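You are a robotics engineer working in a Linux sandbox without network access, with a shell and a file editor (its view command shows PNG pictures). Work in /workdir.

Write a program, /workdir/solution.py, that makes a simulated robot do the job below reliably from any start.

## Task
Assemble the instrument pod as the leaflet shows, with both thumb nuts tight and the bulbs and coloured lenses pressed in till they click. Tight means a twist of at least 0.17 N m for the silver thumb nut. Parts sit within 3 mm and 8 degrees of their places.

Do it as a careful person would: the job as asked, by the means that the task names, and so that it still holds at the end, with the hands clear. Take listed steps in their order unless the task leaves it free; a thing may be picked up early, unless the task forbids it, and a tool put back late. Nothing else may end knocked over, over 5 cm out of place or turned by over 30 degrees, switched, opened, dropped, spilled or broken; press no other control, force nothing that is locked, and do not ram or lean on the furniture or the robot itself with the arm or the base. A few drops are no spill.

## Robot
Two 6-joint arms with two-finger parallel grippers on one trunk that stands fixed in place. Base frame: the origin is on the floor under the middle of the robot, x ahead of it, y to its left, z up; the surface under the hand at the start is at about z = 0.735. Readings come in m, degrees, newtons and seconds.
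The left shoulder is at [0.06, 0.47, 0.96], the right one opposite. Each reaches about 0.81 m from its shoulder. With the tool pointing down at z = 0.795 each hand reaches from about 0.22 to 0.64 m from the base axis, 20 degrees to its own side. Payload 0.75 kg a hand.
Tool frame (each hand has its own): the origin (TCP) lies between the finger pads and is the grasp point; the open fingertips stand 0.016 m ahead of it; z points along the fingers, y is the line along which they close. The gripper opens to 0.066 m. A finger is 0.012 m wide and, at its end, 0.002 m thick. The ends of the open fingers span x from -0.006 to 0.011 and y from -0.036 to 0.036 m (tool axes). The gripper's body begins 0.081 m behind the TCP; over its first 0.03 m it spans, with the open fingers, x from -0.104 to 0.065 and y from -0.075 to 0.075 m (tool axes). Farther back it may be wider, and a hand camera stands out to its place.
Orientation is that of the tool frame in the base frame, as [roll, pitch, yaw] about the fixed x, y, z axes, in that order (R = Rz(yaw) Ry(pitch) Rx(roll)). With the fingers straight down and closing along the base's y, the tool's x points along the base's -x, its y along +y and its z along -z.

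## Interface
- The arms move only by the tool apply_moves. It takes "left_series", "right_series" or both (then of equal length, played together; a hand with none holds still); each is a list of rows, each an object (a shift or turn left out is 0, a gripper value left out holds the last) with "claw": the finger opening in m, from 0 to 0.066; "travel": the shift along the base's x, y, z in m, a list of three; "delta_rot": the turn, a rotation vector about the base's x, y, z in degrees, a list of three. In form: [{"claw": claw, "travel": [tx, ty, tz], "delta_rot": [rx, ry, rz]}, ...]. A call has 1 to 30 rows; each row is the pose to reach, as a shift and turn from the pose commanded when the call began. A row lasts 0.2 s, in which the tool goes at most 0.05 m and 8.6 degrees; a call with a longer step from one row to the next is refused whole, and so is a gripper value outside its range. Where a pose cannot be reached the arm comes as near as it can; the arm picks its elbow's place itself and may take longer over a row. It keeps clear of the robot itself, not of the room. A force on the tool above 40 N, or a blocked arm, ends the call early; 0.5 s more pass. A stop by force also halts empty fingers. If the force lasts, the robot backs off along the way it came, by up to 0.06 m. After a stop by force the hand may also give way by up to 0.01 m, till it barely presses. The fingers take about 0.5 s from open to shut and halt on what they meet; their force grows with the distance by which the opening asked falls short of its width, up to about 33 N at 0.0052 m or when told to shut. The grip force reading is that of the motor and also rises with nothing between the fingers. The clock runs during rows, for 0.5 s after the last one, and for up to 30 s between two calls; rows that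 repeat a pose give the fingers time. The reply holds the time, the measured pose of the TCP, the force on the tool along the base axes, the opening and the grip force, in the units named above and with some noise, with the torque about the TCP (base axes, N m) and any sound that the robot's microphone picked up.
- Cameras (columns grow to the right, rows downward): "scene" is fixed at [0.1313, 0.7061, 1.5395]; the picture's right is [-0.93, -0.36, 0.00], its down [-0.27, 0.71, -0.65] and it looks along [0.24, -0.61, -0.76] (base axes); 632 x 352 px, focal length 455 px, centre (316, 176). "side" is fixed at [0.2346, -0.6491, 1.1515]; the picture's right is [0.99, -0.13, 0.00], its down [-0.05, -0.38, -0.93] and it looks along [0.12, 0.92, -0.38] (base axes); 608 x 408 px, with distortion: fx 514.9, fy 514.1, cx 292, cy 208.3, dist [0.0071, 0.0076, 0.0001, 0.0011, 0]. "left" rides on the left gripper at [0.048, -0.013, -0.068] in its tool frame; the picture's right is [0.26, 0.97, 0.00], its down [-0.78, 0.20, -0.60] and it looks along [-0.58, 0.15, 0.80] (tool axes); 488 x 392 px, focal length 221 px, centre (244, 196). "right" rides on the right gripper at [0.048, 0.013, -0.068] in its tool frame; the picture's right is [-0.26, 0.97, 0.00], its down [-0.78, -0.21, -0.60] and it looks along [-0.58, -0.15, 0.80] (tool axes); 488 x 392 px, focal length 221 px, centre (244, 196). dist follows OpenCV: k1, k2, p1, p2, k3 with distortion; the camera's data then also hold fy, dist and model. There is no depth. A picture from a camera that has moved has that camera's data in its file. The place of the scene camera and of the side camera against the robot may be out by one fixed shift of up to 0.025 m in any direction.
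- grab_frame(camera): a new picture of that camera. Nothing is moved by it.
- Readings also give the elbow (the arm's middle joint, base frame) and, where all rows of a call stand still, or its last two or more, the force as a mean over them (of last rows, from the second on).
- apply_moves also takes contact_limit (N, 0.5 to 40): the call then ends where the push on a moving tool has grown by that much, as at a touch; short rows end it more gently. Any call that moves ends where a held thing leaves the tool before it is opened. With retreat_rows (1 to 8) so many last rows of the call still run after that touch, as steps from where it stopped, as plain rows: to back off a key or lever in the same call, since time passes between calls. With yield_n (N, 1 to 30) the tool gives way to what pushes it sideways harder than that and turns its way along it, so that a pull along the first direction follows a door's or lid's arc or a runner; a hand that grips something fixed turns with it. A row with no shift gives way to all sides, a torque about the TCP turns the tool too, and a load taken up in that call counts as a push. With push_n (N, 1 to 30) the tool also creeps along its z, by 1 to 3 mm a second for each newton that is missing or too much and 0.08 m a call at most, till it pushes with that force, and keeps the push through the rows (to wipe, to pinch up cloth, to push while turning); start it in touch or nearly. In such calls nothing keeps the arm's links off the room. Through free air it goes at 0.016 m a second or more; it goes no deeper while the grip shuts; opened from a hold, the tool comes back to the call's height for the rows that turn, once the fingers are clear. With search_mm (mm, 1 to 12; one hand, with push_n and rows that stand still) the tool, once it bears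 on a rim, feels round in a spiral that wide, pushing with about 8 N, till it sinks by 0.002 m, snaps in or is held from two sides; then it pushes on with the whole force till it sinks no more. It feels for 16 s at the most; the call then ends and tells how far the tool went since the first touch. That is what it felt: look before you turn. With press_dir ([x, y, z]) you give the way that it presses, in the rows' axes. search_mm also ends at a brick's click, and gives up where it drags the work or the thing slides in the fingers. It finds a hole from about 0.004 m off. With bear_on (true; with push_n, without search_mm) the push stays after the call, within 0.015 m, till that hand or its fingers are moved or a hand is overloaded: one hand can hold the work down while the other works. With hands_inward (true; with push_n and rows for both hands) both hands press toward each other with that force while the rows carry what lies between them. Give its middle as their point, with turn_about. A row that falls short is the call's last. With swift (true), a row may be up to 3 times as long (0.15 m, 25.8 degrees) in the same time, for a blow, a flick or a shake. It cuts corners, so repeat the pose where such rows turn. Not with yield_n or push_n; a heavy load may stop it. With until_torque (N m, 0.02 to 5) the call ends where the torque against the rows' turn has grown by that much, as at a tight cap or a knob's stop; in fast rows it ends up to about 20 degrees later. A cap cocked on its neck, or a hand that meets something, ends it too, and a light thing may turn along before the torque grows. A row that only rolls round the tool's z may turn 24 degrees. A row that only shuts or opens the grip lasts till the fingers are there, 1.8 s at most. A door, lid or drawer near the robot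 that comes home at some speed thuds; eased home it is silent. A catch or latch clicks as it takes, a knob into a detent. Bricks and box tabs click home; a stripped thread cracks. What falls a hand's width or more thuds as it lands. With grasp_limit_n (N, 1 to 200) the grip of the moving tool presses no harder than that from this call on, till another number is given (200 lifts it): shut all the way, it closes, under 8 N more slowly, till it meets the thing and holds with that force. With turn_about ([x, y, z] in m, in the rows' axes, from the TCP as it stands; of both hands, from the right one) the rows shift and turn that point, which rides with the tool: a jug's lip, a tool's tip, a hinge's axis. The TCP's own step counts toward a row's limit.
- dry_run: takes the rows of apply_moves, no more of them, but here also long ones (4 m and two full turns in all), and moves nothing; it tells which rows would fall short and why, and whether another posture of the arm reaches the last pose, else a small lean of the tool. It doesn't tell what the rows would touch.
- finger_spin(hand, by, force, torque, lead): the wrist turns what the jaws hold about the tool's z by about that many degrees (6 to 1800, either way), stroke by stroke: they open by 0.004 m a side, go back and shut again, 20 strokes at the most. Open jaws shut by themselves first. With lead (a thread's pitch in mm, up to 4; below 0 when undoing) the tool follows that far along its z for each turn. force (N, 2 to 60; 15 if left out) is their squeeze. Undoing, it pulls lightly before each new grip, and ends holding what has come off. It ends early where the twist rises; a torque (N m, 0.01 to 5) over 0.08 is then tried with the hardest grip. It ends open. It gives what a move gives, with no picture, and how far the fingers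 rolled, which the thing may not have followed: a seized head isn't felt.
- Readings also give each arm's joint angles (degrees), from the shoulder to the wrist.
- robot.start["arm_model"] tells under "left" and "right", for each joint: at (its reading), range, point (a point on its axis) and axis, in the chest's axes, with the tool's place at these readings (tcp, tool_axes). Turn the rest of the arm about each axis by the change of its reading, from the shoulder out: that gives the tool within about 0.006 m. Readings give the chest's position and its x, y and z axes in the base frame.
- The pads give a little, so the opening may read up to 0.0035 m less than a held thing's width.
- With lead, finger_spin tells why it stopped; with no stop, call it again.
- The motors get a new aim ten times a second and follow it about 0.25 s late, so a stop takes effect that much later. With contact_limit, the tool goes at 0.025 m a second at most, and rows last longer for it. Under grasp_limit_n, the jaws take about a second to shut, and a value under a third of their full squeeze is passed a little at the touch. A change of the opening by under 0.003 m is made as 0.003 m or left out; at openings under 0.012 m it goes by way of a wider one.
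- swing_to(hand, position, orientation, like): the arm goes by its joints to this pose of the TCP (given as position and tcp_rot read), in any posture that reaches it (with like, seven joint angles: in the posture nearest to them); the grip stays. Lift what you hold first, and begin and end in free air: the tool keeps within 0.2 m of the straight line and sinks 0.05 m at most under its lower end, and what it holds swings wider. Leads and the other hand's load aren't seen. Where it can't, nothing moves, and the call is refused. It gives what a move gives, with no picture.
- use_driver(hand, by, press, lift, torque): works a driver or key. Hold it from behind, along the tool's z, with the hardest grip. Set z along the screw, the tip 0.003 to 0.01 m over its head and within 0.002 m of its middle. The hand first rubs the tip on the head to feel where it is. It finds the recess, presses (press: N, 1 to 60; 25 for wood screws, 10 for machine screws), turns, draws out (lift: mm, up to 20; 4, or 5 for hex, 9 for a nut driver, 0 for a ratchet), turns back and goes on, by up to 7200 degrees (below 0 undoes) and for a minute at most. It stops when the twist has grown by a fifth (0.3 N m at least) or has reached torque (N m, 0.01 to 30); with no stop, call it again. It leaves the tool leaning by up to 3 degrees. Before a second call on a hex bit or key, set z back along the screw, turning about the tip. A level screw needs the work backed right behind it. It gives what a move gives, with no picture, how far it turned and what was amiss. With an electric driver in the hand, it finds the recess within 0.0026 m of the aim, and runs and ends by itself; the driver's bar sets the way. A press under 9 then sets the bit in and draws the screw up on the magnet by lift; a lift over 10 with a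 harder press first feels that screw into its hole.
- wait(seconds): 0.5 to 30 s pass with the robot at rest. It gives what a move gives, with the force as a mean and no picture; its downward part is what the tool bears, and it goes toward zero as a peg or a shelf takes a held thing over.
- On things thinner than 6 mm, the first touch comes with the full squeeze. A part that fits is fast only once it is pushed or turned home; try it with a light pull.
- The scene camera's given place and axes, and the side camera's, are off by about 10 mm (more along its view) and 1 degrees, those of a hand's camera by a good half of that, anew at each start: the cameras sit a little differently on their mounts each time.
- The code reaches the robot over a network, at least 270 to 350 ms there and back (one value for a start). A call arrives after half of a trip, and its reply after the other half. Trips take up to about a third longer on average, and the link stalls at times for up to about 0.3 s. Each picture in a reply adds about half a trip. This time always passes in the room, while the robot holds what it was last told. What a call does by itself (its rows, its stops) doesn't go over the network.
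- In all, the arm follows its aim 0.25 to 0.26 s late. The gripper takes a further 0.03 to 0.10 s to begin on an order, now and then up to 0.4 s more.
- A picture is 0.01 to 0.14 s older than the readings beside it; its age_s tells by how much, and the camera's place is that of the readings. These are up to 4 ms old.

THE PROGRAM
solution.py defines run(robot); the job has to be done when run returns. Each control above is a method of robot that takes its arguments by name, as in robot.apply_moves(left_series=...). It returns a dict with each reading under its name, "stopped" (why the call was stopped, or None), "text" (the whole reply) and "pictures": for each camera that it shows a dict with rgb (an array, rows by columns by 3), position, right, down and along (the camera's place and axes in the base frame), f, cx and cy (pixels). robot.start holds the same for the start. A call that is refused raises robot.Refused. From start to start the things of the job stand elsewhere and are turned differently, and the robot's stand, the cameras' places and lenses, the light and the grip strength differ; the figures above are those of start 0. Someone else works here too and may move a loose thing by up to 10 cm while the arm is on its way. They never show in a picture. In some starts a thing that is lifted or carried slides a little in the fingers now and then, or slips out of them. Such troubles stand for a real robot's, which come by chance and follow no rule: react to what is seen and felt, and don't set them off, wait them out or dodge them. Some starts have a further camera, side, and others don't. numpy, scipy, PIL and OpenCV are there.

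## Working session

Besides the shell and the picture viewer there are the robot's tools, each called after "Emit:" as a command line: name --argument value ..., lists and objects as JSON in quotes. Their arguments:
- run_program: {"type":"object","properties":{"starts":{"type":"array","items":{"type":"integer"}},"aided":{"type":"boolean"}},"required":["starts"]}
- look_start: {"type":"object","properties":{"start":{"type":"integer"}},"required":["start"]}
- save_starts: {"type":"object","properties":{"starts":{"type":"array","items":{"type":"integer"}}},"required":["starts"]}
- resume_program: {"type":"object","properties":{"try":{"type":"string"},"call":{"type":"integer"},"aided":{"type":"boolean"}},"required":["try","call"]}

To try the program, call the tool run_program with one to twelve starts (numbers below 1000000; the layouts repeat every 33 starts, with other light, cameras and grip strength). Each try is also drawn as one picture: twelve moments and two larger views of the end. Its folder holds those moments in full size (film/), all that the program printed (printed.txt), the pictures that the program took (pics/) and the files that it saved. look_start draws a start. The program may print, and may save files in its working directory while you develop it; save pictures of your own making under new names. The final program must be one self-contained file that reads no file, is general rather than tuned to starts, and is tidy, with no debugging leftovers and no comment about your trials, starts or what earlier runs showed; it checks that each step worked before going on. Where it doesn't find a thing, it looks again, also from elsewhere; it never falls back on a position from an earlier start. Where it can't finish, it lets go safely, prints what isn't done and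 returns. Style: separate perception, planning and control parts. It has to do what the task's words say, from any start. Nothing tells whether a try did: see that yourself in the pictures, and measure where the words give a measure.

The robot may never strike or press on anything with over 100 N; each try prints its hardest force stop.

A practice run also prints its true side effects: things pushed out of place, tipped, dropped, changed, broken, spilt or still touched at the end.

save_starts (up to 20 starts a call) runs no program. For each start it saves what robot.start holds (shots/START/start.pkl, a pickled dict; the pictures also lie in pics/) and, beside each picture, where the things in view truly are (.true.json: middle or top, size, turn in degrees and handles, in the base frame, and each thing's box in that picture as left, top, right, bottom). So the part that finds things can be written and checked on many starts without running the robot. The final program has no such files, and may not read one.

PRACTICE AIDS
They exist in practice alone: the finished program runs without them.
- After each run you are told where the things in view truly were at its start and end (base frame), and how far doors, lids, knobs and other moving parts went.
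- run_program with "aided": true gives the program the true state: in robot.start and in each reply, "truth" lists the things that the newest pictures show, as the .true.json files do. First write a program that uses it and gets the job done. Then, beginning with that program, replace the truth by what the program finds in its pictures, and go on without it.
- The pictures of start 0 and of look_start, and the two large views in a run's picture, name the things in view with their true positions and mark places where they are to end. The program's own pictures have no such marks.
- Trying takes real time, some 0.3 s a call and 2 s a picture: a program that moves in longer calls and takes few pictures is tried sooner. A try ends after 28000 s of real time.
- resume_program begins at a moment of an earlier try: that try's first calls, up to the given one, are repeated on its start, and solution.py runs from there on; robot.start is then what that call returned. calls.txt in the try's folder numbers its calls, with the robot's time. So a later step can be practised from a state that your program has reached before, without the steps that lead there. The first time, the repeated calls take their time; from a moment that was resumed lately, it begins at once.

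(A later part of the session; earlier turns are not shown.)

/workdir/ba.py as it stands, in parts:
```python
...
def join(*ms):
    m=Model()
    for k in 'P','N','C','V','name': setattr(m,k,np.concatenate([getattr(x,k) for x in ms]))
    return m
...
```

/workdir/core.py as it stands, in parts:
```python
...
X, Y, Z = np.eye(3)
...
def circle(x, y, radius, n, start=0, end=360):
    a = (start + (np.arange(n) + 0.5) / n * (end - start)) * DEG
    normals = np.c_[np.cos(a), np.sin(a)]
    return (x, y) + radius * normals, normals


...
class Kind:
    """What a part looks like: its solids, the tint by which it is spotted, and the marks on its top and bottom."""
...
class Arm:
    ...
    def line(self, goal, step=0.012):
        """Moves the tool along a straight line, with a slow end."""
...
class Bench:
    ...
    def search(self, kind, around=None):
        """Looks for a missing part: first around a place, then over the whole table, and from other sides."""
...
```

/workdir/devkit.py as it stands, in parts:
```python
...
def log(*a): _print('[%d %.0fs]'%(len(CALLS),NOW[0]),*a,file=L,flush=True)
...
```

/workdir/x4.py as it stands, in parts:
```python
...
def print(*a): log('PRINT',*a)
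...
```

Emit:
run_program --starts '[34,41,51,57,48,38,43,60,62]' --aided true

```text
start 34: the program ran to its end; ended at 1223 s after 714 calls; force stops 0; side effects: none; picture: runs/022_start34/film.png
truly, at the start (base frame, m): black pod back middle [0.365, -0.03, 0.77], turned -90.0 degrees; speedometer middle [0.31, 0.314, 0.752], turned 131.0 degrees; fuel gauge middle [0.498, 0.201, 0.762], turned 6.0 degrees; teal pod fascia middle [0.482, -0.03, 0.759], turned -90.0 degrees; small panel bulb middle [0.224, 0.059, 0.741], turned -92.0 degrees; small panel bulb middle [0.209, 0.168, 0.741], turned -2.0 degrees; small panel bulb middle [0.292, 0.049, 0.751], turned -21.0 degrees; silver thumb nut middle [0.544, -0.199, 0.741], turned -10.0 degrees; silver thumb nut middle [0.523, -0.27, 0.751], turned -78.0 degrees; green warning lens middle [0.277, -0.183, 0.751], turned -171.0 degrees; blue warning lens middle [0.357, -0.341, 0.741], turned 102.0 degrees; red warning lens middle [0.48, -0.215, 0.751], turned 66.0 degrees; yellow patch lead middle [0.514, -0.515, 0.737]; yellow plug middle [0.609, -0.479, 0.741], turned -90.0 degrees; pod leaflet middle [0.72, -0.096, 0.868], turned -85.0 degrees; pod parts board middle [0.385, -0.03, 0.745], turned -90.0 degrees
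truly, at the end (base frame, m): black pod back middle [0.355, -0.032, 0.77], turned -105.0 degrees; speedometer middle [0.31, 0.314, 0.752], turned 131.0 degrees; fuel gauge middle [0.498, 0.202, 0.762], turned 6.0 degrees; teal pod fascia middle [0.355, -0.033, 0.778], turned -105.0 degrees; small panel bulb middle [0.224, 0.059, 0.741], turned -92.0 degrees; small panel bulb middle [0.209, 0.168, 0.741], turned -2.0 degrees; small panel bulb middle [0.292, 0.049, 0.751], turned -22.0 degrees; silver thumb nut middle [0.379, 0.06, 0.789], turned -10.0 degrees; silver thumb nut middle [0.331, -0.124, 0.789], turned 22.0 degrees; green warning lens middle [0.277, -0.183, 0.751], turned -171.0 degrees; blue warning lens middle [0.357, -0.341, 0.741], turned 102.0 degrees; red warning lens middle [0.481, -0.215, 0.751], turned 66.0 degrees; yellow patch lead middle [0.514, -0.515, 0.737]; orange work shirt middle [0.589, 0.495, 0.781], its own corners (two of the hem, then the upper outer ends) [[0.549, 0.535, 0.737], [0.483, 0.46, 0.737], [0.605, 0.435, 0.736], [0.513, 0.601, 0.736]], the middle of its top edge [0.59, 0.497, 0.737], 12% lying open; red patch lead middle [0.514, -0.645, 0.737]; yellow plug middle [0.609, -0.479, 0.741], turned -90.0 degrees

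start 41: the program ran to its end; ended at 334 s after 195 calls; force stops 0; side effects: none; picture: runs/022_start41/film.png
truly, at the start (base frame, m): black pod back middle [0.365, 0.12, 0.77], turned -90.0 degrees; speedometer middle [0.449, 0.434, 0.759], turned 17.0 degrees; fuel gauge middle [0.35, 0.384, 0.762], turned 5.0 degrees; teal pod fascia middle [0.482, 0.12, 0.759], turned -90.0 degrees; small panel bulb middle [0.288, 0.277, 0.751], turned 42.0 degrees; small panel bulb middle [0.293, 0.211, 0.751], turned 74.0 degrees; small panel bulb middle [0.273, 0.392, 0.751], turned -42.0 degrees; silver thumb nut middle [0.559, 0.139, 0.741], turned -15.0 degrees; silver thumb nut middle [0.506, -0.121, 0.751], turned 104.0 degrees; green warning lens middle [0.302, -0.086, 0.751], turned 21.0 degrees; blue warning lens middle [0.224, 0.066, 0.744], turned 33.0 degrees; red warning lens middle [0.372, -0.033, 0.751], turned 13.0 degrees; pod parts board middle [0.385, 0.12, 0.745], turned -90.0 degrees; orange work shirt middle [0.589, 0.645, 0.781], its own corners (two of the hem, then the upper outer ends) [[0.549, 0.685, 0.737], [0.483, 0.611, 0.737], [0.605, 0.585, 0.736], [0.513, 0.752, 0.736]], the middle of its top edge [0.59, 0.647, 0.737], 12% lying open; pod leaflet middle [0.719, 0.177, 0.868], turned -89.0 degrees
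truly, at the end (base frame, m): black pod back middle [0.366, 0.12, 0.77], turned -90.0 degrees; speedometer middle [0.449, 0.434, 0.759], turned 17.0 degrees; fuel gauge middle [0.35, 0.384, 0.762], turned 5.0 degrees; teal pod fascia middle [0.367, 0.12, 0.778], turned -90.0 degrees; small panel bulb middle [0.288, 0.277, 0.751], turned 42.0 degrees; small panel bulb middle [0.293, 0.211, 0.751], turned 75.0 degrees; small panel bulb middle [0.273, 0.392, 0.751], turned -42.0 degrees; silver thumb nut middle [0.559, 0.139, 0.741], turned -15.0 degrees; silver thumb nut middle [0.506, -0.121, 0.751], turned 104.0 degrees; green warning lens middle [0.302, -0.086, 0.751], turned 21.0 degrees; blue warning lens middle [0.367, 0.112, 0.794], turned -19.0 degrees; red warning lens middle [0.372, -0.033, 0.751], turned 13.0 degrees; red patch lead middle [0.514, -0.495, 0.737]; yellow patch lead middle [0.514, -0.365, 0.737]; red plug middle [0.609, -0.459, 0.741], turned -90.0 degrees; yellow plug middle [0.609, -0.401, 0.741], turned -90.0 degrees

start 51: the program ran to its end; ended at 1348 s after 781 calls; force stops 0; side effects: none; picture: runs/022_start51/film.png
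truly, at the start (base frame, m): black pod back middle [0.365, 0.07, 0.77], turned -90.0 degrees; speedometer middle [0.385, 0.383, 0.759], turned 159.0 degrees; fuel gauge middle [0.468, 0.347, 0.762], turned 155.0 degrees; teal pod fascia middle [0.482, 0.07, 0.759], turned -90.0 degrees; small panel bulb middle [0.288, 0.137, 0.751], turned -167.0 degrees; small panel bulb middle [0.265, 0.223, 0.751], turned 154.0 degrees; small panel bulb middle [0.221, 0.061, 0.741], turned 179.0 degrees; silver thumb nut middle [0.418, -0.073, 0.751], turned 43.0 degrees; silver thumb nut middle [0.445, -0.209, 0.751], turned 176.0 degrees; green warning lens middle [0.377, -0.186, 0.751], turned -137.0 degrees; blue warning lens middle [0.26, -0.253, 0.741], turned 56.0 degrees; red warning lens middle [0.548, -0.036, 0.741], turned -119.0 degrees; pod parts board middle [0.385, 0.07, 0.745], turned -90.0 degrees; pod leaflet middle [0.708, 0.096, 0.868], turned -81.0 degrees; yellow patch lead middle [0.514, -0.415, 0.737]
truly, at the end (base frame, m): black pod back middle [0.36, 0.099, 0.77], turned -100.0 degrees; speedometer middle [0.385, 0.388, 0.758], turned 158.0 degrees; fuel gauge middle [0.469, 0.348, 0.762], turned 155.0 degrees; teal pod fascia middle [0.36, 0.099, 0.778], turned -100.0 degrees; small panel bulb middle [0.288, 0.137, 0.751], turned -167.0 degrees; small panel bulb middle [0.265, 0.223, 0.751], turned 154.0 degrees; small panel bulb middle [0.221, 0.061, 0.741], turned 179.0 degrees; silver thumb nut middle [0.377, 0.193, 0.789], turned -138.0 degrees; silver thumb nut middle [0.344, 0.006, 0.789], turned 66.0 degrees; green warning lens middle [0.377, -0.186, 0.751], turned -137.0 degrees; blue warning lens middle [0.26, -0.253, 0.741], turned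 56.0 degrees; red warning lens middle [0.548, -0.036, 0.741], turned -119.0 degrees; yellow patch lead middle [0.514, -0.415, 0.737]; red patch lead middle [0.514, -0.545, 0.737]; orange work shirt middle [0.589, 0.595, 0.781], its own corners (two of the hem, then the upper outer ends) [[0.549, 0.635, 0.737], [0.483, 0.56, 0.737], [0.605, 0.535, 0.736], [0.513, 0.701, 0.736]], the middle of its top edge [0.59, 0.597, 0.737], 12% lying open; yellow plug middle [0.609, -0.451, 0.741], turned -90.0 degrees

start 57: the program ran to its end; ended at 1320 s after 761 calls; force stops 0; side effects: none; picture: runs/022_start57/film.png
truly, at the start (base frame, m): black pod back middle [0.308, 0.086, 0.77], turned -87.0 degrees; speedometer middle [0.397, 0.269, 0.762], turned -175.0 degrees; fuel gauge middle [0.474, 0.365, 0.757], turned 176.0 degrees; teal pod fascia middle [0.425, 0.092, 0.759], turned -87.0 degrees; small panel bulb middle [0.203, 0.135, 0.751], turned 25.0 degrees; small panel bulb middle [0.209, 0.174, 0.751], turned 28.0 degrees; small panel bulb middle [0.227, 0.396, 0.741], turned -124.0 degrees; silver thumb nut middle [0.476, -0.113, 0.751], turned -40.0 degrees; silver thumb nut middle [0.461, -0.193, 0.751], turned 104.0 degrees; green warning lens middle [0.271, -0.255, 0.741], turned -119.0 degrees; blue warning lens middle [0.233, -0.112, 0.751], turned 16.0 degrees; red warning lens middle [0.433, -0.06, 0.751], turned 147.0 degrees; pod parts board middle [0.328, 0.087, 0.745], turned -87.0 degrees; pod leaflet middle [0.639, 0.016, 0.868], turned -94.0 degrees
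truly, at the end (base frame, m): black pod back middle [0.303, 0.088, 0.77], turned -96.0 degrees; speedometer middle [0.397, 0.27, 0.762], turned -175.0 degrees; fuel gauge middle [0.479, 0.365, 0.757], turned 180.0 degrees; teal pod fascia middle [0.303, 0.088, 0.778], turned -96.0 degrees; small panel bulb middle [0.203, 0.136, 0.751], turned 25.0 degrees; small panel bulb middle [0.209, 0.174, 0.751], turned 28.0 degrees; small panel bulb middle [0.227, 0.396, 0.741], turned -124.0 degrees; silver thumb nut middle [0.313, 0.183, 0.789], turned -128.0 degrees; silver thumb nut middle [0.293, -0.006, 0.789], turned 13.0 degrees; green warning lens middle [0.271, -0.255, 0.741], turned -119.0 degrees; blue warning lens middle [0.233, -0.112, 0.751], turned 16.0 degrees; red warning lens middle [0.433, -0.06, 0.751], turned 147.0 degrees; yellow patch lead middle [0.464, -0.415, 0.737]; red patch lead middle [0.464, -0.545, 0.737]; orange work shirt middle [0.539, 0.595, 0.781], its own corners (two of the hem, then the upper outer ends) [[0.499, 0.635, 0.737], [0.433, 0.561, 0.737], [0.555, 0.535, 0.736], [0.463, 0.702, 0.736]], the middle of its top edge [0.54, 0.597, 0.737], 12% lying open; yellow plug middle [0.559, -0.451, 0.741], turned -90.0 degrees

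start 48: the program ran to its end; ended at 1296 s after 749 calls; force stops 0; side effects: none; picture: runs/022_start48/film.png
truly, at the start (base frame, m): black pod back middle [0.423, -0.063, 0.77], turned -87.0 degrees; speedometer middle [0.589, 0.132, 0.759], turned 179.0 degrees; fuel gauge middle [0.469, 0.211, 0.762], turned 5.0 degrees; teal pod fascia middle [0.54, -0.055, 0.759], turned -87.0 degrees; small panel bulb middle [0.307, 0.213, 0.751], turned -76.0 degrees; small panel bulb middle [0.348, 0.055, 0.751], turned 61.0 degrees; small panel bulb middle [0.278, 0.004, 0.741], turned -172.0 degrees; silver thumb nut middle [0.478, -0.198, 0.751], turned -173.0 degrees; silver thumb nut middle [0.532, -0.406, 0.741], turned -57.0 degrees; green warning lens middle [0.308, -0.047, 0.751], turned 82.0 degrees; blue warning lens middle [0.475, -0.281, 0.751], turned 18.0 degrees; red warning lens middle [0.561, -0.221, 0.751], turned -107.0 degrees; pod parts board middle [0.443, -0.061, 0.745], turned -87.0 degrees
truly, at the end (base frame, m): black pod back middle [0.421, -0.062, 0.77], turned -95.0 degrees; speedometer middle [0.595, 0.133, 0.758], turned -178.0 degrees; fuel gauge middle [0.47, 0.211, 0.762], turned 5.0 degrees; teal pod fascia middle [0.42, -0.063, 0.778], turned -95.0 degrees; small panel bulb middle [0.308, 0.213, 0.751], turned -76.0 degrees; small panel bulb middle [0.348, 0.055, 0.751], turned 61.0 degrees; small panel bulb middle [0.278, 0.004, 0.741], turned -172.0 degrees; silver thumb nut middle [0.429, 0.032, 0.789], turned 68.0 degrees; silver thumb nut middle [0.412, -0.157, 0.789], turned -150.0 degrees; green warning lens middle [0.308, -0.047, 0.751], turned 83.0 degrees; blue warning lens middle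 [0.475, -0.281, 0.751], turned 18.0 degrees; red warning lens middle [0.561, -0.221, 0.751], turned -107.0 degrees; yellow patch lead middle [0.564, -0.565, 0.737]; orange work shirt middle [0.639, 0.445, 0.781], its own corners (two of the hem, then the upper outer ends) [[0.599, 0.485, 0.737], [0.533, 0.41, 0.737], [0.655, 0.385, 0.736], [0.563, 0.551, 0.736]], the middle of its top edge [0.64, 0.447, 0.737], 12% lying open

start 38: the program ran to its end; ended at 1563 s after 944 calls; force stops 0; side effects: none; picture: runs/022_start38/film.png
truly, at the start (base frame, m): black pod back middle [0.475, 0.182, 0.77], turned -88.0 degrees; speedometer middle [0.478, 0.418, 0.762], turned 173.0 degrees; fuel gauge middle [0.586, 0.348, 0.762], turned 16.0 degrees; teal pod fascia middle [0.592, 0.186, 0.759], turned -88.0 degrees; small panel bulb middle [0.36, 0.272, 0.751], turned -98.0 degrees; small panel bulb middle [0.357, 0.394, 0.751], turned 164.0 degrees; small panel bulb middle [0.373, 0.095, 0.751], turned 129.0 degrees; silver thumb nut middle [0.543, 0.04, 0.751], turned 146.0 degrees; silver thumb nut middle [0.59, -0.102, 0.751], turned -164.0 degrees; green warning lens middle [0.394, 0.032, 0.751], turned 98.0 degrees; blue warning lens middle [0.319, 0.004, 0.741], turned 178.0 degrees; red warning lens middle [0.503, -0.008, 0.751], turned -142.0 degrees; pod parts board middle [0.495, 0.182, 0.745], turned -88.0 degrees
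truly, at the end (base frame, m): black pod back middle [0.474, 0.18, 0.77], turned -90.0 degrees; speedometer middle [0.478, 0.418, 0.762], turned 173.0 degrees; fuel gauge middle [0.586, 0.348, 0.762], turned 16.0 degrees; teal pod fascia middle [0.474, 0.181, 0.778], turned -89.0 degrees; small panel bulb middle [0.36, 0.272, 0.751], turned -99.0 degrees; small panel bulb middle [0.357, 0.394, 0.751], turned 164.0 degrees; small panel bulb middle [0.373, 0.095, 0.751], turned 129.0 degrees; silver thumb nut middle [0.474, 0.275, 0.789], turned -42.0 degrees; silver thumb nut middle [0.475, 0.085, 0.789], turned 122.0 degrees; green warning lens middle [0.393, 0.032, 0.751], turned 98.0 degrees; blue warning lens middle [0.319, 0.004, 0.741], turned 178.0 degrees; red warning lens middle [0.503, -0.008, 0.751], turned -142.0 degrees; red patch lead middle [0.614, -0.445, 0.737]; pod parts board middle [0.495, 0.182, 0.745], turned -88.0 degrees

start 43: the program ran to its end; ended at 1306 s after 752 calls; force stops 0; side effects: none; picture: runs/022_start43/film.png
truly, at the start (base frame, m): black pod back middle [0.415, 0.094, 0.77], turned -89.0 degrees; speedometer middle [0.501, 0.39, 0.762], turned 75.0 degrees; fuel gauge middle [0.519, 0.256, 0.762], turned 23.0 degrees; teal pod fascia middle [0.532, 0.096, 0.759], turned -89.0 degrees; small panel bulb middle [0.334, 0.19, 0.751], turned 83.0 degrees; small panel bulb middle [0.309, 0.105, 0.751], turned 98.0 degrees; small panel bulb middle [0.264, 0.143, 0.741], turned 4.0 degrees; silver thumb nut middle [0.59, -0.066, 0.746], turned -14.0 degrees; silver thumb nut middle [0.541, -0.148, 0.751], turned 19.0 degrees; green warning lens middle [0.328, -0.163, 0.751], turned -132.0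 degrees; blue warning lens middle [0.335, -0.024, 0.751], turned -132.0 degrees; red warning lens middle [0.434, -0.049, 0.751], turned -121.0 degrees; pod parts board middle [0.435, 0.095, 0.745], turned -89.0 degrees
truly, at the end (base frame, m): black pod back middle [0.404, 0.1, 0.77], turned -102.0 degrees; speedometer middle [0.501, 0.391, 0.762], turned 75.0 degrees; fuel gauge middle [0.519, 0.256, 0.762], turned 23.0 degrees; teal pod fascia middle [0.404, 0.1, 0.778], turned -102.0 degrees; small panel bulb middle [0.334, 0.19, 0.751], turned 70.0 degrees; small panel bulb middle [0.309, 0.106, 0.751], turned 82.0 degrees; small panel bulb middle [0.264, 0.143, 0.741], turned 4.0 degrees; silver thumb nut middle [0.424, 0.193, 0.789], turned 101.0 degrees; silver thumb nut middle [0.385, 0.007, 0.789], turned -107.0 degrees; green warning lens middle [0.328, -0.162, 0.752], turned -142.0 degrees; blue warning lens middle [0.335, -0.024, 0.752], turned -134.0 degrees; red warning lens middle [0.434, -0.049, 0.752], turned -107.0 degrees; red patch lead middle [0.564, -0.495, 0.737]; yellow patch lead middle [0.564, -0.365, 0.737]

start 60: the program ran to its end; ended at 1261 s after 718 calls; force stops 0; side effects: none; picture: runs/022_start60/film.png
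truly, at the start (base frame, m): black pod back middle [0.363, -0.021, 0.77], turned -86.0 degrees; speedometer middle [0.475, 0.251, 0.762], turned -123.0 degrees; fuel gauge middle [0.474, 0.145, 0.762], turned 14.0 degrees; teal pod fascia middle [0.48, -0.014, 0.759], turned -86.0 degrees; small panel bulb middle [0.248, 0.194, 0.751], turned 115.0 degrees; small panel bulb middle [0.23, 0.122, 0.751], turned 144.0 degrees; small panel bulb middle [0.252, 0.154, 0.751], turned 27.0 degrees; silver thumb nut middle [0.488, -0.16, 0.751], turned -74.0 degrees; silver thumb nut middle [0.466, -0.312, 0.751], turned 0.0 degrees; green warning lens middle [0.274, 0.062, 0.751], turned 41.0 degrees; blue warning lens middle [0.29, -0.008, 0.751], turned 57.0 degrees; red warning lens middle [0.381, -0.159, 0.751], turned 59.0 degrees; pod parts board middle [0.383, -0.02, 0.745], turned -86.0 degrees; pod leaflet middle [0.688, -0.02, 0.868], turned -96.0 degrees
truly, at the end (base frame, m): black pod back middle [0.365, -0.015, 0.77], turned -91.0 degrees; speedometer middle [0.475, 0.252, 0.762], turned -123.0 degrees; fuel gauge middle [0.474, 0.145, 0.762], turned 14.0 degrees; teal pod fascia middle [0.365, -0.014, 0.778], turned -91.0 degrees; small panel bulb middle [0.248, 0.194, 0.751], turned 115.0 degrees; small panel bulb middle [0.23, 0.123, 0.751], turned 145.0 degrees; small panel bulb middle [0.252, 0.155, 0.751], turned 27.0 degrees; silver thumb nut middle [0.366, 0.08, 0.789], turned -166.0 degrees; silver thumb nut middle [0.364, -0.11, 0.789], turned -9.0 degrees; green warning lens middle [0.274, 0.062, 0.751], turned 42.0 degrees; blue warning lens middle [0.29, -0.007, 0.751], turned 57.0 degrees; red warning lens middle [0.381, -0.159, 0.751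], turned 59.0 degrees; yellow patch lead middle [0.514, -0.515, 0.737]; orange work shirt middle [0.589, 0.495, 0.781], its own corners (two of the hem, then the upper outer ends) [[0.549, 0.535, 0.737], [0.483, 0.46, 0.737], [0.605, 0.435, 0.736], [0.513, 0.601, 0.736]], the middle of its top edge [0.59, 0.497, 0.737], 12% lying open; red patch lead middle [0.514, -0.645, 0.737]; yellow plug middle [0.609, -0.479, 0.741], turned -90.0 degrees

start 62: the program ran to its end; ended at 1237 s after 729 calls; force stops 0; side effects: none; picture: runs/022_start62/film.png
truly, at the start (base frame, m): black pod back middle [0.365, 0.07, 0.77], turned -90.0 degrees; speedometer middle [0.484, 0.365, 0.762], turned -71.0 degrees; fuel gauge middle [0.526, 0.226, 0.762], turned -71.0 degrees; teal pod fascia middle [0.482, 0.07, 0.759], turned -90.0 degrees; small panel bulb middle [0.257, 0.241, 0.751], turned -172.0 degrees; small panel bulb middle [0.272, 0.095, 0.751], turned 174.0 degrees; small panel bulb middle [0.234, 0.014, 0.741], turned -4.0 degrees; silver thumb nut middle [0.549, -0.069, 0.741], turned -11.0 degrees; silver thumb nut middle [0.456, -0.194, 0.751], turned 160.0 degrees; green warning lens middle [0.312, -0.123, 0.751], turned -74.0 degrees; blue warning lens middle [0.3, -0.184, 0.751], turned -91.0 degrees; red warning lens middle [0.566, -0.035, 0.741], turned -150.0 degrees; pod parts board middle [0.385, 0.07, 0.745], turned -90.0 degrees; pod leaflet middle [0.698, 0.149, 0.868], turned -89.0 degrees; yellow patch lead middle [0.514, -0.415, 0.737]
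truly, at the end (base frame, m): black pod back middle [0.362, 0.075, 0.77], turned -101.0 degrees; speedometer middle [0.484, 0.366, 0.762], turned -71.0 degrees; fuel gauge middle [0.526, 0.227, 0.762], turned -71.0 degrees; teal pod fascia middle [0.362, 0.075, 0.778], turned -101.0 degrees; small panel bulb middle [0.257, 0.241, 0.751], turned -172.0 degrees; small panel bulb middle [0.272, 0.095, 0.751], turned 174.0 degrees; small panel bulb middle [0.234, 0.014, 0.741], turned -4.0 degrees; silver thumb nut middle [0.38, 0.168, 0.789], turned -24.0 degrees; silver thumb nut middle [0.343, -0.019, 0.789], turned -33.0 degrees; green warning lens middle [0.312, -0.123, 0.751], turned -74.0 degrees; blue warning lens middle [0.3, -0.184, 0.751], turned -91.0 degrees; red warning lens middle [0.566, -0.035, 0.741], turned -150.0 degrees; yellow patch lead middle [0.514, -0.415, 0.737]; red patch lead middle [0.514, -0.545, 0.737]; orange work shirt middle [0.589, 0.595, 0.781], its own corners (two of the hem, then the upper outer ends) [[0.549, 0.635, 0.737], [0.483, 0.56, 0.737], [0.605, 0.535, 0.736], [0.513, 0.701, 0.736]], the middle of its top edge [0.59, 0.597, 0.737], 12% lying open; yellow plug middle [0.609, -0.451, 0.741], turned -90.0 degrees
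```

```bash
cd /workdir
grep -hE "PRINT|GAVE|EXC" runs/022_start*/log.txt | cut -c1-140 | head; grep -E "PICK|inspect" runs/022_start41/log.txt | cut -c1-130 | tail -6; grep " M " runs/022_start51/log.txt | head -7 | cut -c1-260
cat > m16.py <<'E'
import re,sys,glob,numpy as np,cv2
tiles=[]
for f in sorted(glob.glob('/workdir/runs/%s_start*/log.txt'%sys.argv[1])):
    txt=open(f).read()
    for n in (6,7):
        m=re.search(r'CK %d\n(.*?)(CK %d\n|END)'%(n,n+1),txt,re.S)
        if not m or ' M ' not in m[1]: continue
        im=np.full((200,330,3),255,np.uint8);y0=None;tot=0
        X=lambda a:int(20+a*1.7);Y=lambda t:int(180-t*330)
        for t in(0,.1,.2,.3,.4,.5): cv2.line(im,(0,Y(t)),(330,Y(t)),(200,200,200))
        for a in range(0,181,30): cv2.line(im,(X(a),0),(X(a),200),(220,220,220))
        for l in m[1].split('\n'):
            if ' M ' not in l: continue
            for i,(h,tz,tt,w,y) in enumerate(re.findall(r'(\S+):(\S+)/([-\d.]+)(w\d+)?\((-?\d+)\)',l)):
                y=float(y);tot+=0 if y0 is None else (y0-y+180)%360-180;y0=y
                if i: cv2.circle(im,(X(tot),Y(float(tt))),2,(255,0,0) if not w else (0,0,255),-1)
        cv2.putText(im,f.split('start')[1][:2]+'/%d '%n+' '.join(re.search(r'TEAM (.*)',m[1])[1].split()[:3]),(3,14),0,.5,(0,0,0));tiles.append(im)
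tiles+=[tiles[0]*0]*(-len(tiles)%4)
cv2.imwrite('/workdir/v/a.png',np.vstack([np.hstack(tiles[i:i+4]) for i in range(0,len(tiles),4)]))
E
python3 m16.py 022
```

```text
[103 176s]   inspect blue lens left [-141 -53 -1] 0.87/t180 0.87/t180 0.82/t0 0.72/t90 0.71/t90 views 2
[104 184s] PICK blue lens left relay 15/-35 MAKESHIFT 0.6 w13 skew0 roll0 cost 4.5 open 25/25
[127 225s]   inspect blue lens left [63 144 6] 0.92/t90 0.92/t90 0.77/t130 0.66/t180 0.62/t90 views 2
[128 229s] PICK blue lens left relay 0/0 roll-0 cost 2.1 open 25/25
[150 264s]   inspect blue lens left [144 259 6] 0.94/t90 0.94/t90 0.78/t180 0.71/t0 0.69/t90 views 2
[151 266s] PICK blue lens left final 45/-45 roll0 cost 0.6 open 25/25
[260 539s]   M 0 0.3:-0.04/-0.03(90) 4.0:0.09/0.08(86) 7.6:0.14/0.14(83) 12.0:0.04/0.03(78) 15.8:0.13/0.13(76) 19.6:0.15/0.16(72) wait 19.6:0.09/0.10 pod -2
[277 558s]   M 1 0.4:0.02/0.02(72) 3.9:0.10/0.09(68) 7.6:0.11/0.11(64) 11.8:0.14/0.13(60) 15.3:0.16/0.16(58) 19.9:0.10/0.10(53) wait 20.1:0.06/0.05 pod -2
[294 578s]   M 2 -0.0:0.00/0.01(53) 3.6:0.14/0.13(48) 7.3:0.22/0.23(46) 11.6:0.22/0.21(41) 15.2:0.30/0.31(38) 19.1:0.32/0.32(34) wait 19.4:0.20/0.20 pod -2
[311 597s]   M 3 0.2:-0.09/-0.09(34) 3.3:0.35/0.34(32) 7.2:0.40/0.41(29) 11.1:0.32/0.31(29) 15.6:0.17/0.16(29) 19.1:0.32/0.33(28) wait 19.5:0.19/0.18 pod -3
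[328 617s]   M 4 -0.1:-0.12/-0.11(29) 3.5:0.15/0.14(25) 7.5:0.18/0.17(21) 11.3:0.17/0.18(18) 15.4:0.17/0.16(13) 19.4:0.17/0.16(10) wait 19.6:0.07/0.06 pod -3
[345 636s]   M 5 -0.2:0.03/0.04(10) 3.7:0.21/0.20(6) 7.7:0.20/0.19(2) 11.4:0.27/0.28(-2) 15.6:0.26/0.27(-6) 19.6:0.25/0.24(-10) wait 20.0:0.12/0.11 pod -3
[362 656s]   M 6 0.2:-0.07/-0.07(-10) 3.3:0.26/0.27(-13) 7.4:0.32/0.33(-17) 11.6:0.32/0.33(-22) 15.1:0.34/0.35(-25) 19.1:0.35/0.35(-29) wait 19.6:0.17/0.16 pod -3
```

View /workdir/v/a.png

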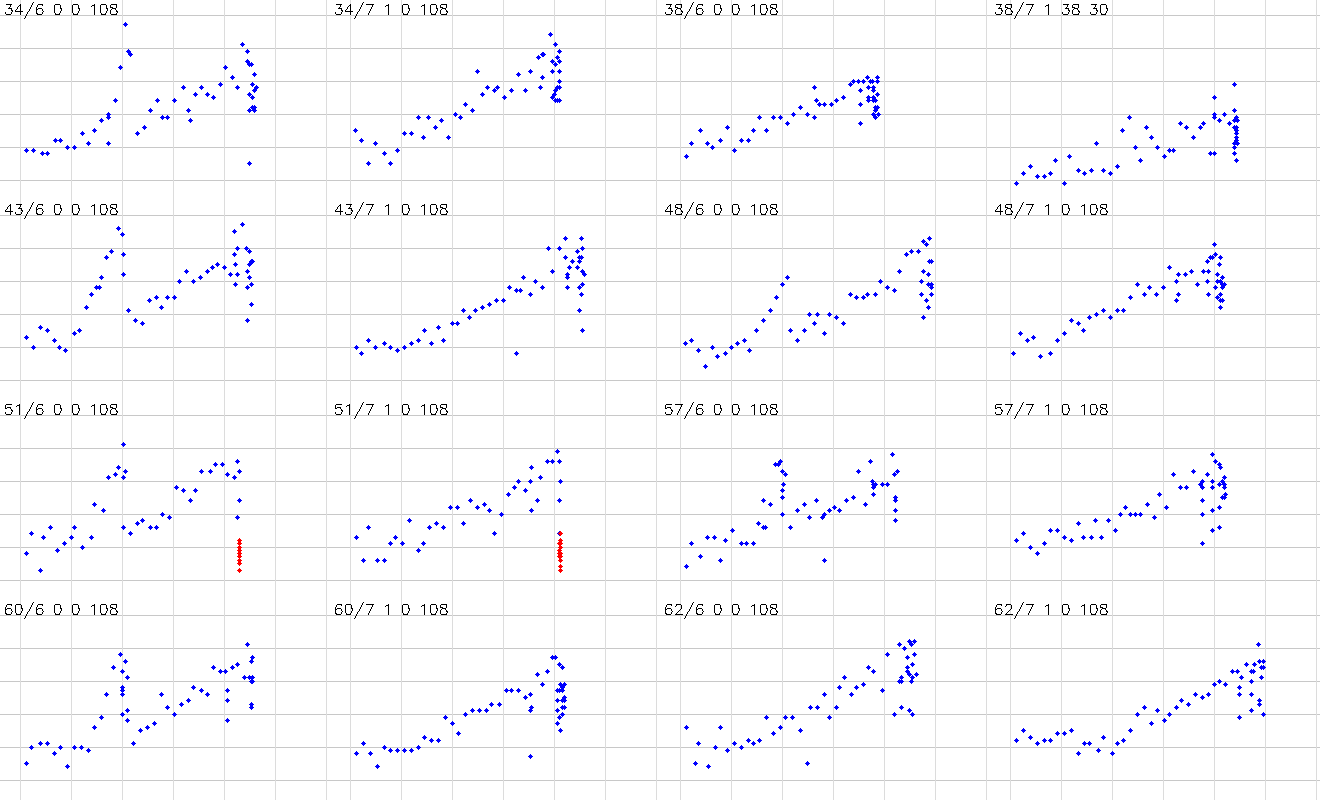

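```bash
cd /workdir; cat > a.py <<'E'
import re
for s,n,ks in ((34,6,range(1,6)),(43,6,range(1,6)),(48,6,range(1,6)),(57,6,range(1,7)),(60,6,range(1,7)),(60,7,range(4,11)),(38,7,range(3,11))):
    txt=open('/workdir/runs/022_start%d/log.txt'%s).read();m=re.search(r'CK %d\n(.*?)(CK %d\n|END)'%(n,n+1),txt,re.S)[1]
    print(s,n)
    for l in m.split('\n'):
        if ' M ' in l and int(l.split(' M ')[1].split()[0]) in ks:
            r=re.findall(r'(\S+):(\S+)/([-\d.]+)(w\d+)?\((-?\d+)\)',l);print('  ',' '.join('%3.0f(%s)'%(100*float(x[1]),x[4]) for x in r),'wait',re.search(r'wait \S+:(\S+)/',l)[1],l[-7:])
E
python3 a.py; grep -n -E "^(POD_RIM|COVER|FASCIA_SEAT|FASCIA_TOP|STUD|POD_FLOOR|BAR|POD_OUTLINE)|, COVER|POD_RIM," src/c_shapes.py
```

```text
34 6
     1(-148)  13(-151)  11(-155)  11(-159)  15(-164)  12(-167) wait 0.13  pod -1
    -3(-167)  15(-171)  18(-175)  20(-179)  19(-179)  11(-179) wait 0.08  pod -1
    -1(-179)  25(177)  34(174)  46(171)  39(169)  37(168) wait 0.22  pod -1
     2(168)  15(164)  17(160)  21(156)  24(152)  19(149) wait 0.15  pod -1
     4(148)  20(146)  24(142)  28(137)  21(134)  18(133) wait 0.11  pod -2
43 6
    -3(-41)  11(-44)  10(-48)  14(-53)  14(-56)  21(-60) wait 0.14 5 pod 0
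    -4(-60)  26(-63)  27(-66)  27(-68)  30(-69)  36(-72) wait 0.20  pod -1
    -3(-72)  38(-75)  45(-79)  44(-81)  37(-82)  33(-82) wait 0.24  pod -1
     0(-82)  21(-85)  18(-89)  16(-93)  23(-97)  25(-101) wait 0.21  pod -1
    -1(-101)  22(-104)  25(-108)  25(-112)  29(-115)  32(-119) wait 0.13  pod -1
48 6
    -2(-68)   8(-71)   9(-76)  11(-79)  11(-83)  13(-87) wait 0.11  pod -1
     2(-87)  10(-90)  15(-94)  19(-98)  22(-102)  24(-106) wait 0.17  pod -1
    -4(-106)  30(-109)  32(-112)  14(-114)  14(-118)  16(-122) wait 0.10  pod -1
     2(-122)  20(-125)  18(-128)  20(-130)  15(-134)  21(-137) wait 0.14  pod -1
     4(-138)  18(-141)  17(-145)  26(-149)  25(-153)  26(-157) wait 0.11  pod -1
57 6
    -1(76)   7(71)  12(68)  14(64)  11(59)  10(56) wait 0.10 1 pod 0
    -3(56)  11(52)  16(49)  23(46)  16(45)  16(46) wait 0.15  pod -1
     0(45)  23(42)  35(39)  35(37)  36(36)  33(35) wait 0.23  pod -1
    -6(35)  20(35)  25(35)  27(35)  30(34)  32(33) wait 0.23  pod -1
    -2(33)  16(30)  21(26)  22(22)  18(19)  24(15) wait 0.20  pod -2
    -3(15)  19(11)   6(10)  20(10)  21(7)  22(4) wait 0.08  pod -2
60 6
    -6(42)  11(38)   4(34)  10(30)  11(26)  10(22) wait 0.07  pod -0
     2(22)  17(18)  20(14)  26(11)  34(7)  38(3) wait 0.21  pod -0
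     6(3)  27(2)  28(2)  20(2)  26(2)  33(2) wait 0.20  pod -1
    10(1)  36(0)  31(-1)  31(-1)  18(-1)  20(-1) wait 0.16  pod -1
     0(-1)  11(-5)  16(-9)  17(-13)  18(-17)  26(-21) wait 0.15  pod -1
     2(-21)  23(-25)  21(-29)  23(-33)  24(-37)  28(-40) wait 0.11  pod -1
60 7
     2(128)  23(125)  23(120)  27(116)  27(113)  27(109) wait 0.17  pod -3
     5(109)  25(105)  26(102)   7(102)  22(101)  21(102) wait 0.19  pod -4
     1(102)  32(98)  29(95)  33(92)  37(89)  37(87) wait 0.21  pod -4
     8(87)  24(86)  21(86)  17(86)  27(86)  35(85) wait 0.21  pod -4
     1(85)  27(85)  19(85)  15(84)  29(84)  29(84) wait 0.19  pod -4
    -4(84)  27(83)  20(83)  22(83)  24(83)  34(83) wait 0.21  pod -4
     0(82)  29(82)  28(83)  22(82)  24(82)  25(82) wait 0.15  pod -5
38 7
    16(-75)  15(-78)  18(-81)  17(-85)  19(-89)  16(-92) wait 0.03  pod -1
     2(-92)  20(-95)  21(-98)  18(-102)  18(-106)  19(-109) wait -0.07  pod -1
    -3(-108)  23(-111)  26(-115)  25(-119)  28(-123)  25(-127) wait 0.05  pod -1
     3(-126)  30(-129)  26(-133)  30(-135)  19(-135)  27(-135) wait 0.03  pod -2
    -4(-135)  31(-135)  31(-138)  35(-141)  31(-144)  37(-147) wait 0.02  pod -1
    -1(-146)  20(-147)  20(-147)  21(-147)  28(-147)  33(-147) wait 0.00  pod -2
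    -3(-147)  23(-148)  20(-148)  26(-148)  24(-148)  29(-147) wait 0.10  pod -2
     0(-148)  27(-148)  21(-148)  20(-148)  24(-149)  30(-149) wait 0.12  pod -2
14:STUDS = ((0, 95), (0, -95))
17:POD_OUTLINE = (0, 0, 43, 112, 27)
18:POD_FLOOR = 4
19:POD_RIM = 17.3
20:FASCIA_SEAT = 18.6
22:STUD_TOP = 50
23:FASCIA_TOP = 18.4
24:COVER = FASCIA_SEAT + FASCIA_TOP
25:BAR = (0, -8, 38.8, 10.8)
26:BAR_TOP = 28.5
54:    parts = [flat_edges(outline, POD_RIM, on_wood, -1), flat_edges(outline, 0, on_wood, 1),
55:             flat_edges(rounded_box(0, 0, 40, 109, 24, 6), POD_RIM, -LIGHT)]
```

```bash
cd /workdir; cat > a.py <<'E'
import re,glob,numpy as np
for f in sorted(glob.glob('/workdir/runs/022_start*/log.txt')):
  for n in (6,7):
    m=re.search(r'CK %d\n(.*?)(CK %d\n|END)'%(n,n+1),open(f).read(),re.S)
    if not m or ' M ' not in m[1]: continue
    L=[l for l in m[1].split('\n') if ' M ' in l];R=[re.findall(r'(\S+):(\S+)/([-\d.]+)(w\d+)?\((-?\d+)\)',l) for l in L]
    base=np.mean([float(x[1]) for x in R[0][1:]])
    print(f.split('start')[1][:2],n,'base %.2f'%base,' '.join('%2.0f/%-2.0f'%(100*(max(float(x[1]) for x in r[1:])-base),(float(r[0][4])-float(r[-1][4])+180)%360-180) for r in R),'pod',*[l.split()[-1] for l in L])
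E
python3 a.py; grep -E " M (7|8|9) " runs/022_start51/log.txt | cut -c1-230 | head -3
```

```text
34 6 base 0.10  3/21  5/19 10/12 36/13 14/19 18/15 19/18 32/17 26/1  25/2  22/2  pod -1 -1 -1 -1 -1 -2 -2 -2 -4 -4 -5
34 7 base 0.09  5/20  9/20 10/19 23/16 18/16 29/19 28/3  34/6  31/1  28/2  30/0  pod -6 -7 -7 -8 -8 -9 -10 -11 -13 -14 -15
38 6 base 0.11  4/19  5/20  8/19 17/19 13/10 19/16 20/5  19/2  19/1  16/0  20/1  pod -1 0 0 0 0 -1 -1 -1 0 -1 -1
38 7 base 0.09  3/20  4/21  5/19 10/17 12/17 19/19 21/9  28/12 24/1  20/0  21/1  pod -1 -1 -1 -1 -1 -1 -2 -1 -2 -2 -2
43 6 base 0.13  2/20  8/19 23/12 32/10 12/19 19/18 22/18 31/10 34/6  27/2  24/2  pod 0 0 -1 -1 -1 -1 -2 -2 -2 -2 -3
43 7 base 0.09  2/20  2/20 10/20 12/19 20/20 22/11 33/18 27/2  30/6  34/3  31/1  pod -4 -4 -4 -5 -5 -6 -7 -8 -10 -11 -13
48 6 base 0.10  2/19  3/19 14/19 22/16 11/15 16/19 20/19 28/16 31/3  32/2  26/1  pod 0 -1 -1 -1 -1 -1 -2 -2 -3 -3 -3
48 7 base 0.11  3/18  7/20 10/19 18/20 23/19 22/9  26/10 30/4  24/1  26/1  20/2  pod -5 -4 -4 -4 -4 -4 -5 -6 -7 -8 -8
51 6 base 0.11  4/18  5/19 21/19 29/6   7/19 16/20 24/19 25/10 21/0  -0/0   1/0  pod -2 -2 -2 -3 -3 -3 -3 -4 -6 -5 -3
51 7 base 0.10  6/20  8/20 12/19 14/20 18/18 24/10 29/15 26/2   1/-1  2/0   4/0  pod -3 -3 -3 -3 -4 -5 -6 -10 -10 -10 -10
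57 6 base 0.09  4/20  5/20 14/10 27/10 23/2  15/18 13/11 24/18 26/4  28/12 23/1  pod 0 0 -1 -1 -1 -2 -2 -3 -3 -3 -3
57 7 base 0.10  3/20  8/20  8/18 12/16 17/18 24/19 20/1  22/6  28/3  24/3  19/1  pod -3 -3 -4 -4 -5 -5 -6 -7 -8 -8 -9
60 6 base 0.09  2/20  2/20 29/19 24/1  27/2  17/20 19/19 25/18 26/5  32/8  28/1  pod -0 -0 -0 -1 -1 -1 -1 -2 -2 -2 -3
60 7 base 0.08  3/20  2/20 11/20 13/20 19/19 18/7  29/15 27/2  21/1  26/1  21/0  pod -3 -3 -3 -3 -3 -4 -4 -4 -4 -4 -5
62 6 base 0.09  7/21  7/19 10/20 13/18 19/16 25/17 32/18 31/2  28/1  33/2  33/2  pod 0 -1 -1 -1 -2 -2 -3 -3 -4 -4 -4
62 7 base 0.13  2/20  2/20  0/20  8/19  8/19 14/19 21/17 22/4  21/3  27/5  22/2  pod -5 -5 -5 -5 -6 -6 -7 -8 -9 -10 -11
[379 676s]   M 7 0.1:-0.01/-0.01(-29) 3.4:0.33/0.32(-32) 7.1:0.32/0.31(-36) 11.1:0.36/0.36(-38) 15.6:0.20/0.19(-38) 19.6:0.23/0.24(-39) wait 19.7:0.16/0.17 pod -4
[394 695s]   M 8 -0.3:0.00/0.00(-39) 3.1:0.32/0.33(-39) 7.9:0.04/0.05w22(-39) 11.6:0.13/0.12w22(-39) 16.4:0.03/0.03w0(-39) wait 16.3:0.03/0.03w0 pod -6
[416 722s]   M 9 0.3:0.01/0.00w0(-39) 4.2:0.09/0.09w0(-39) 8.4:0.08/0.08w0(-39) 12.3:0.03/0.03w0(-39) 16.3:0.11/0.11w0(-39) 20.5:0.06/0.06w0(-39) wait 20.5:0.06/0.06w0 pod -5
```

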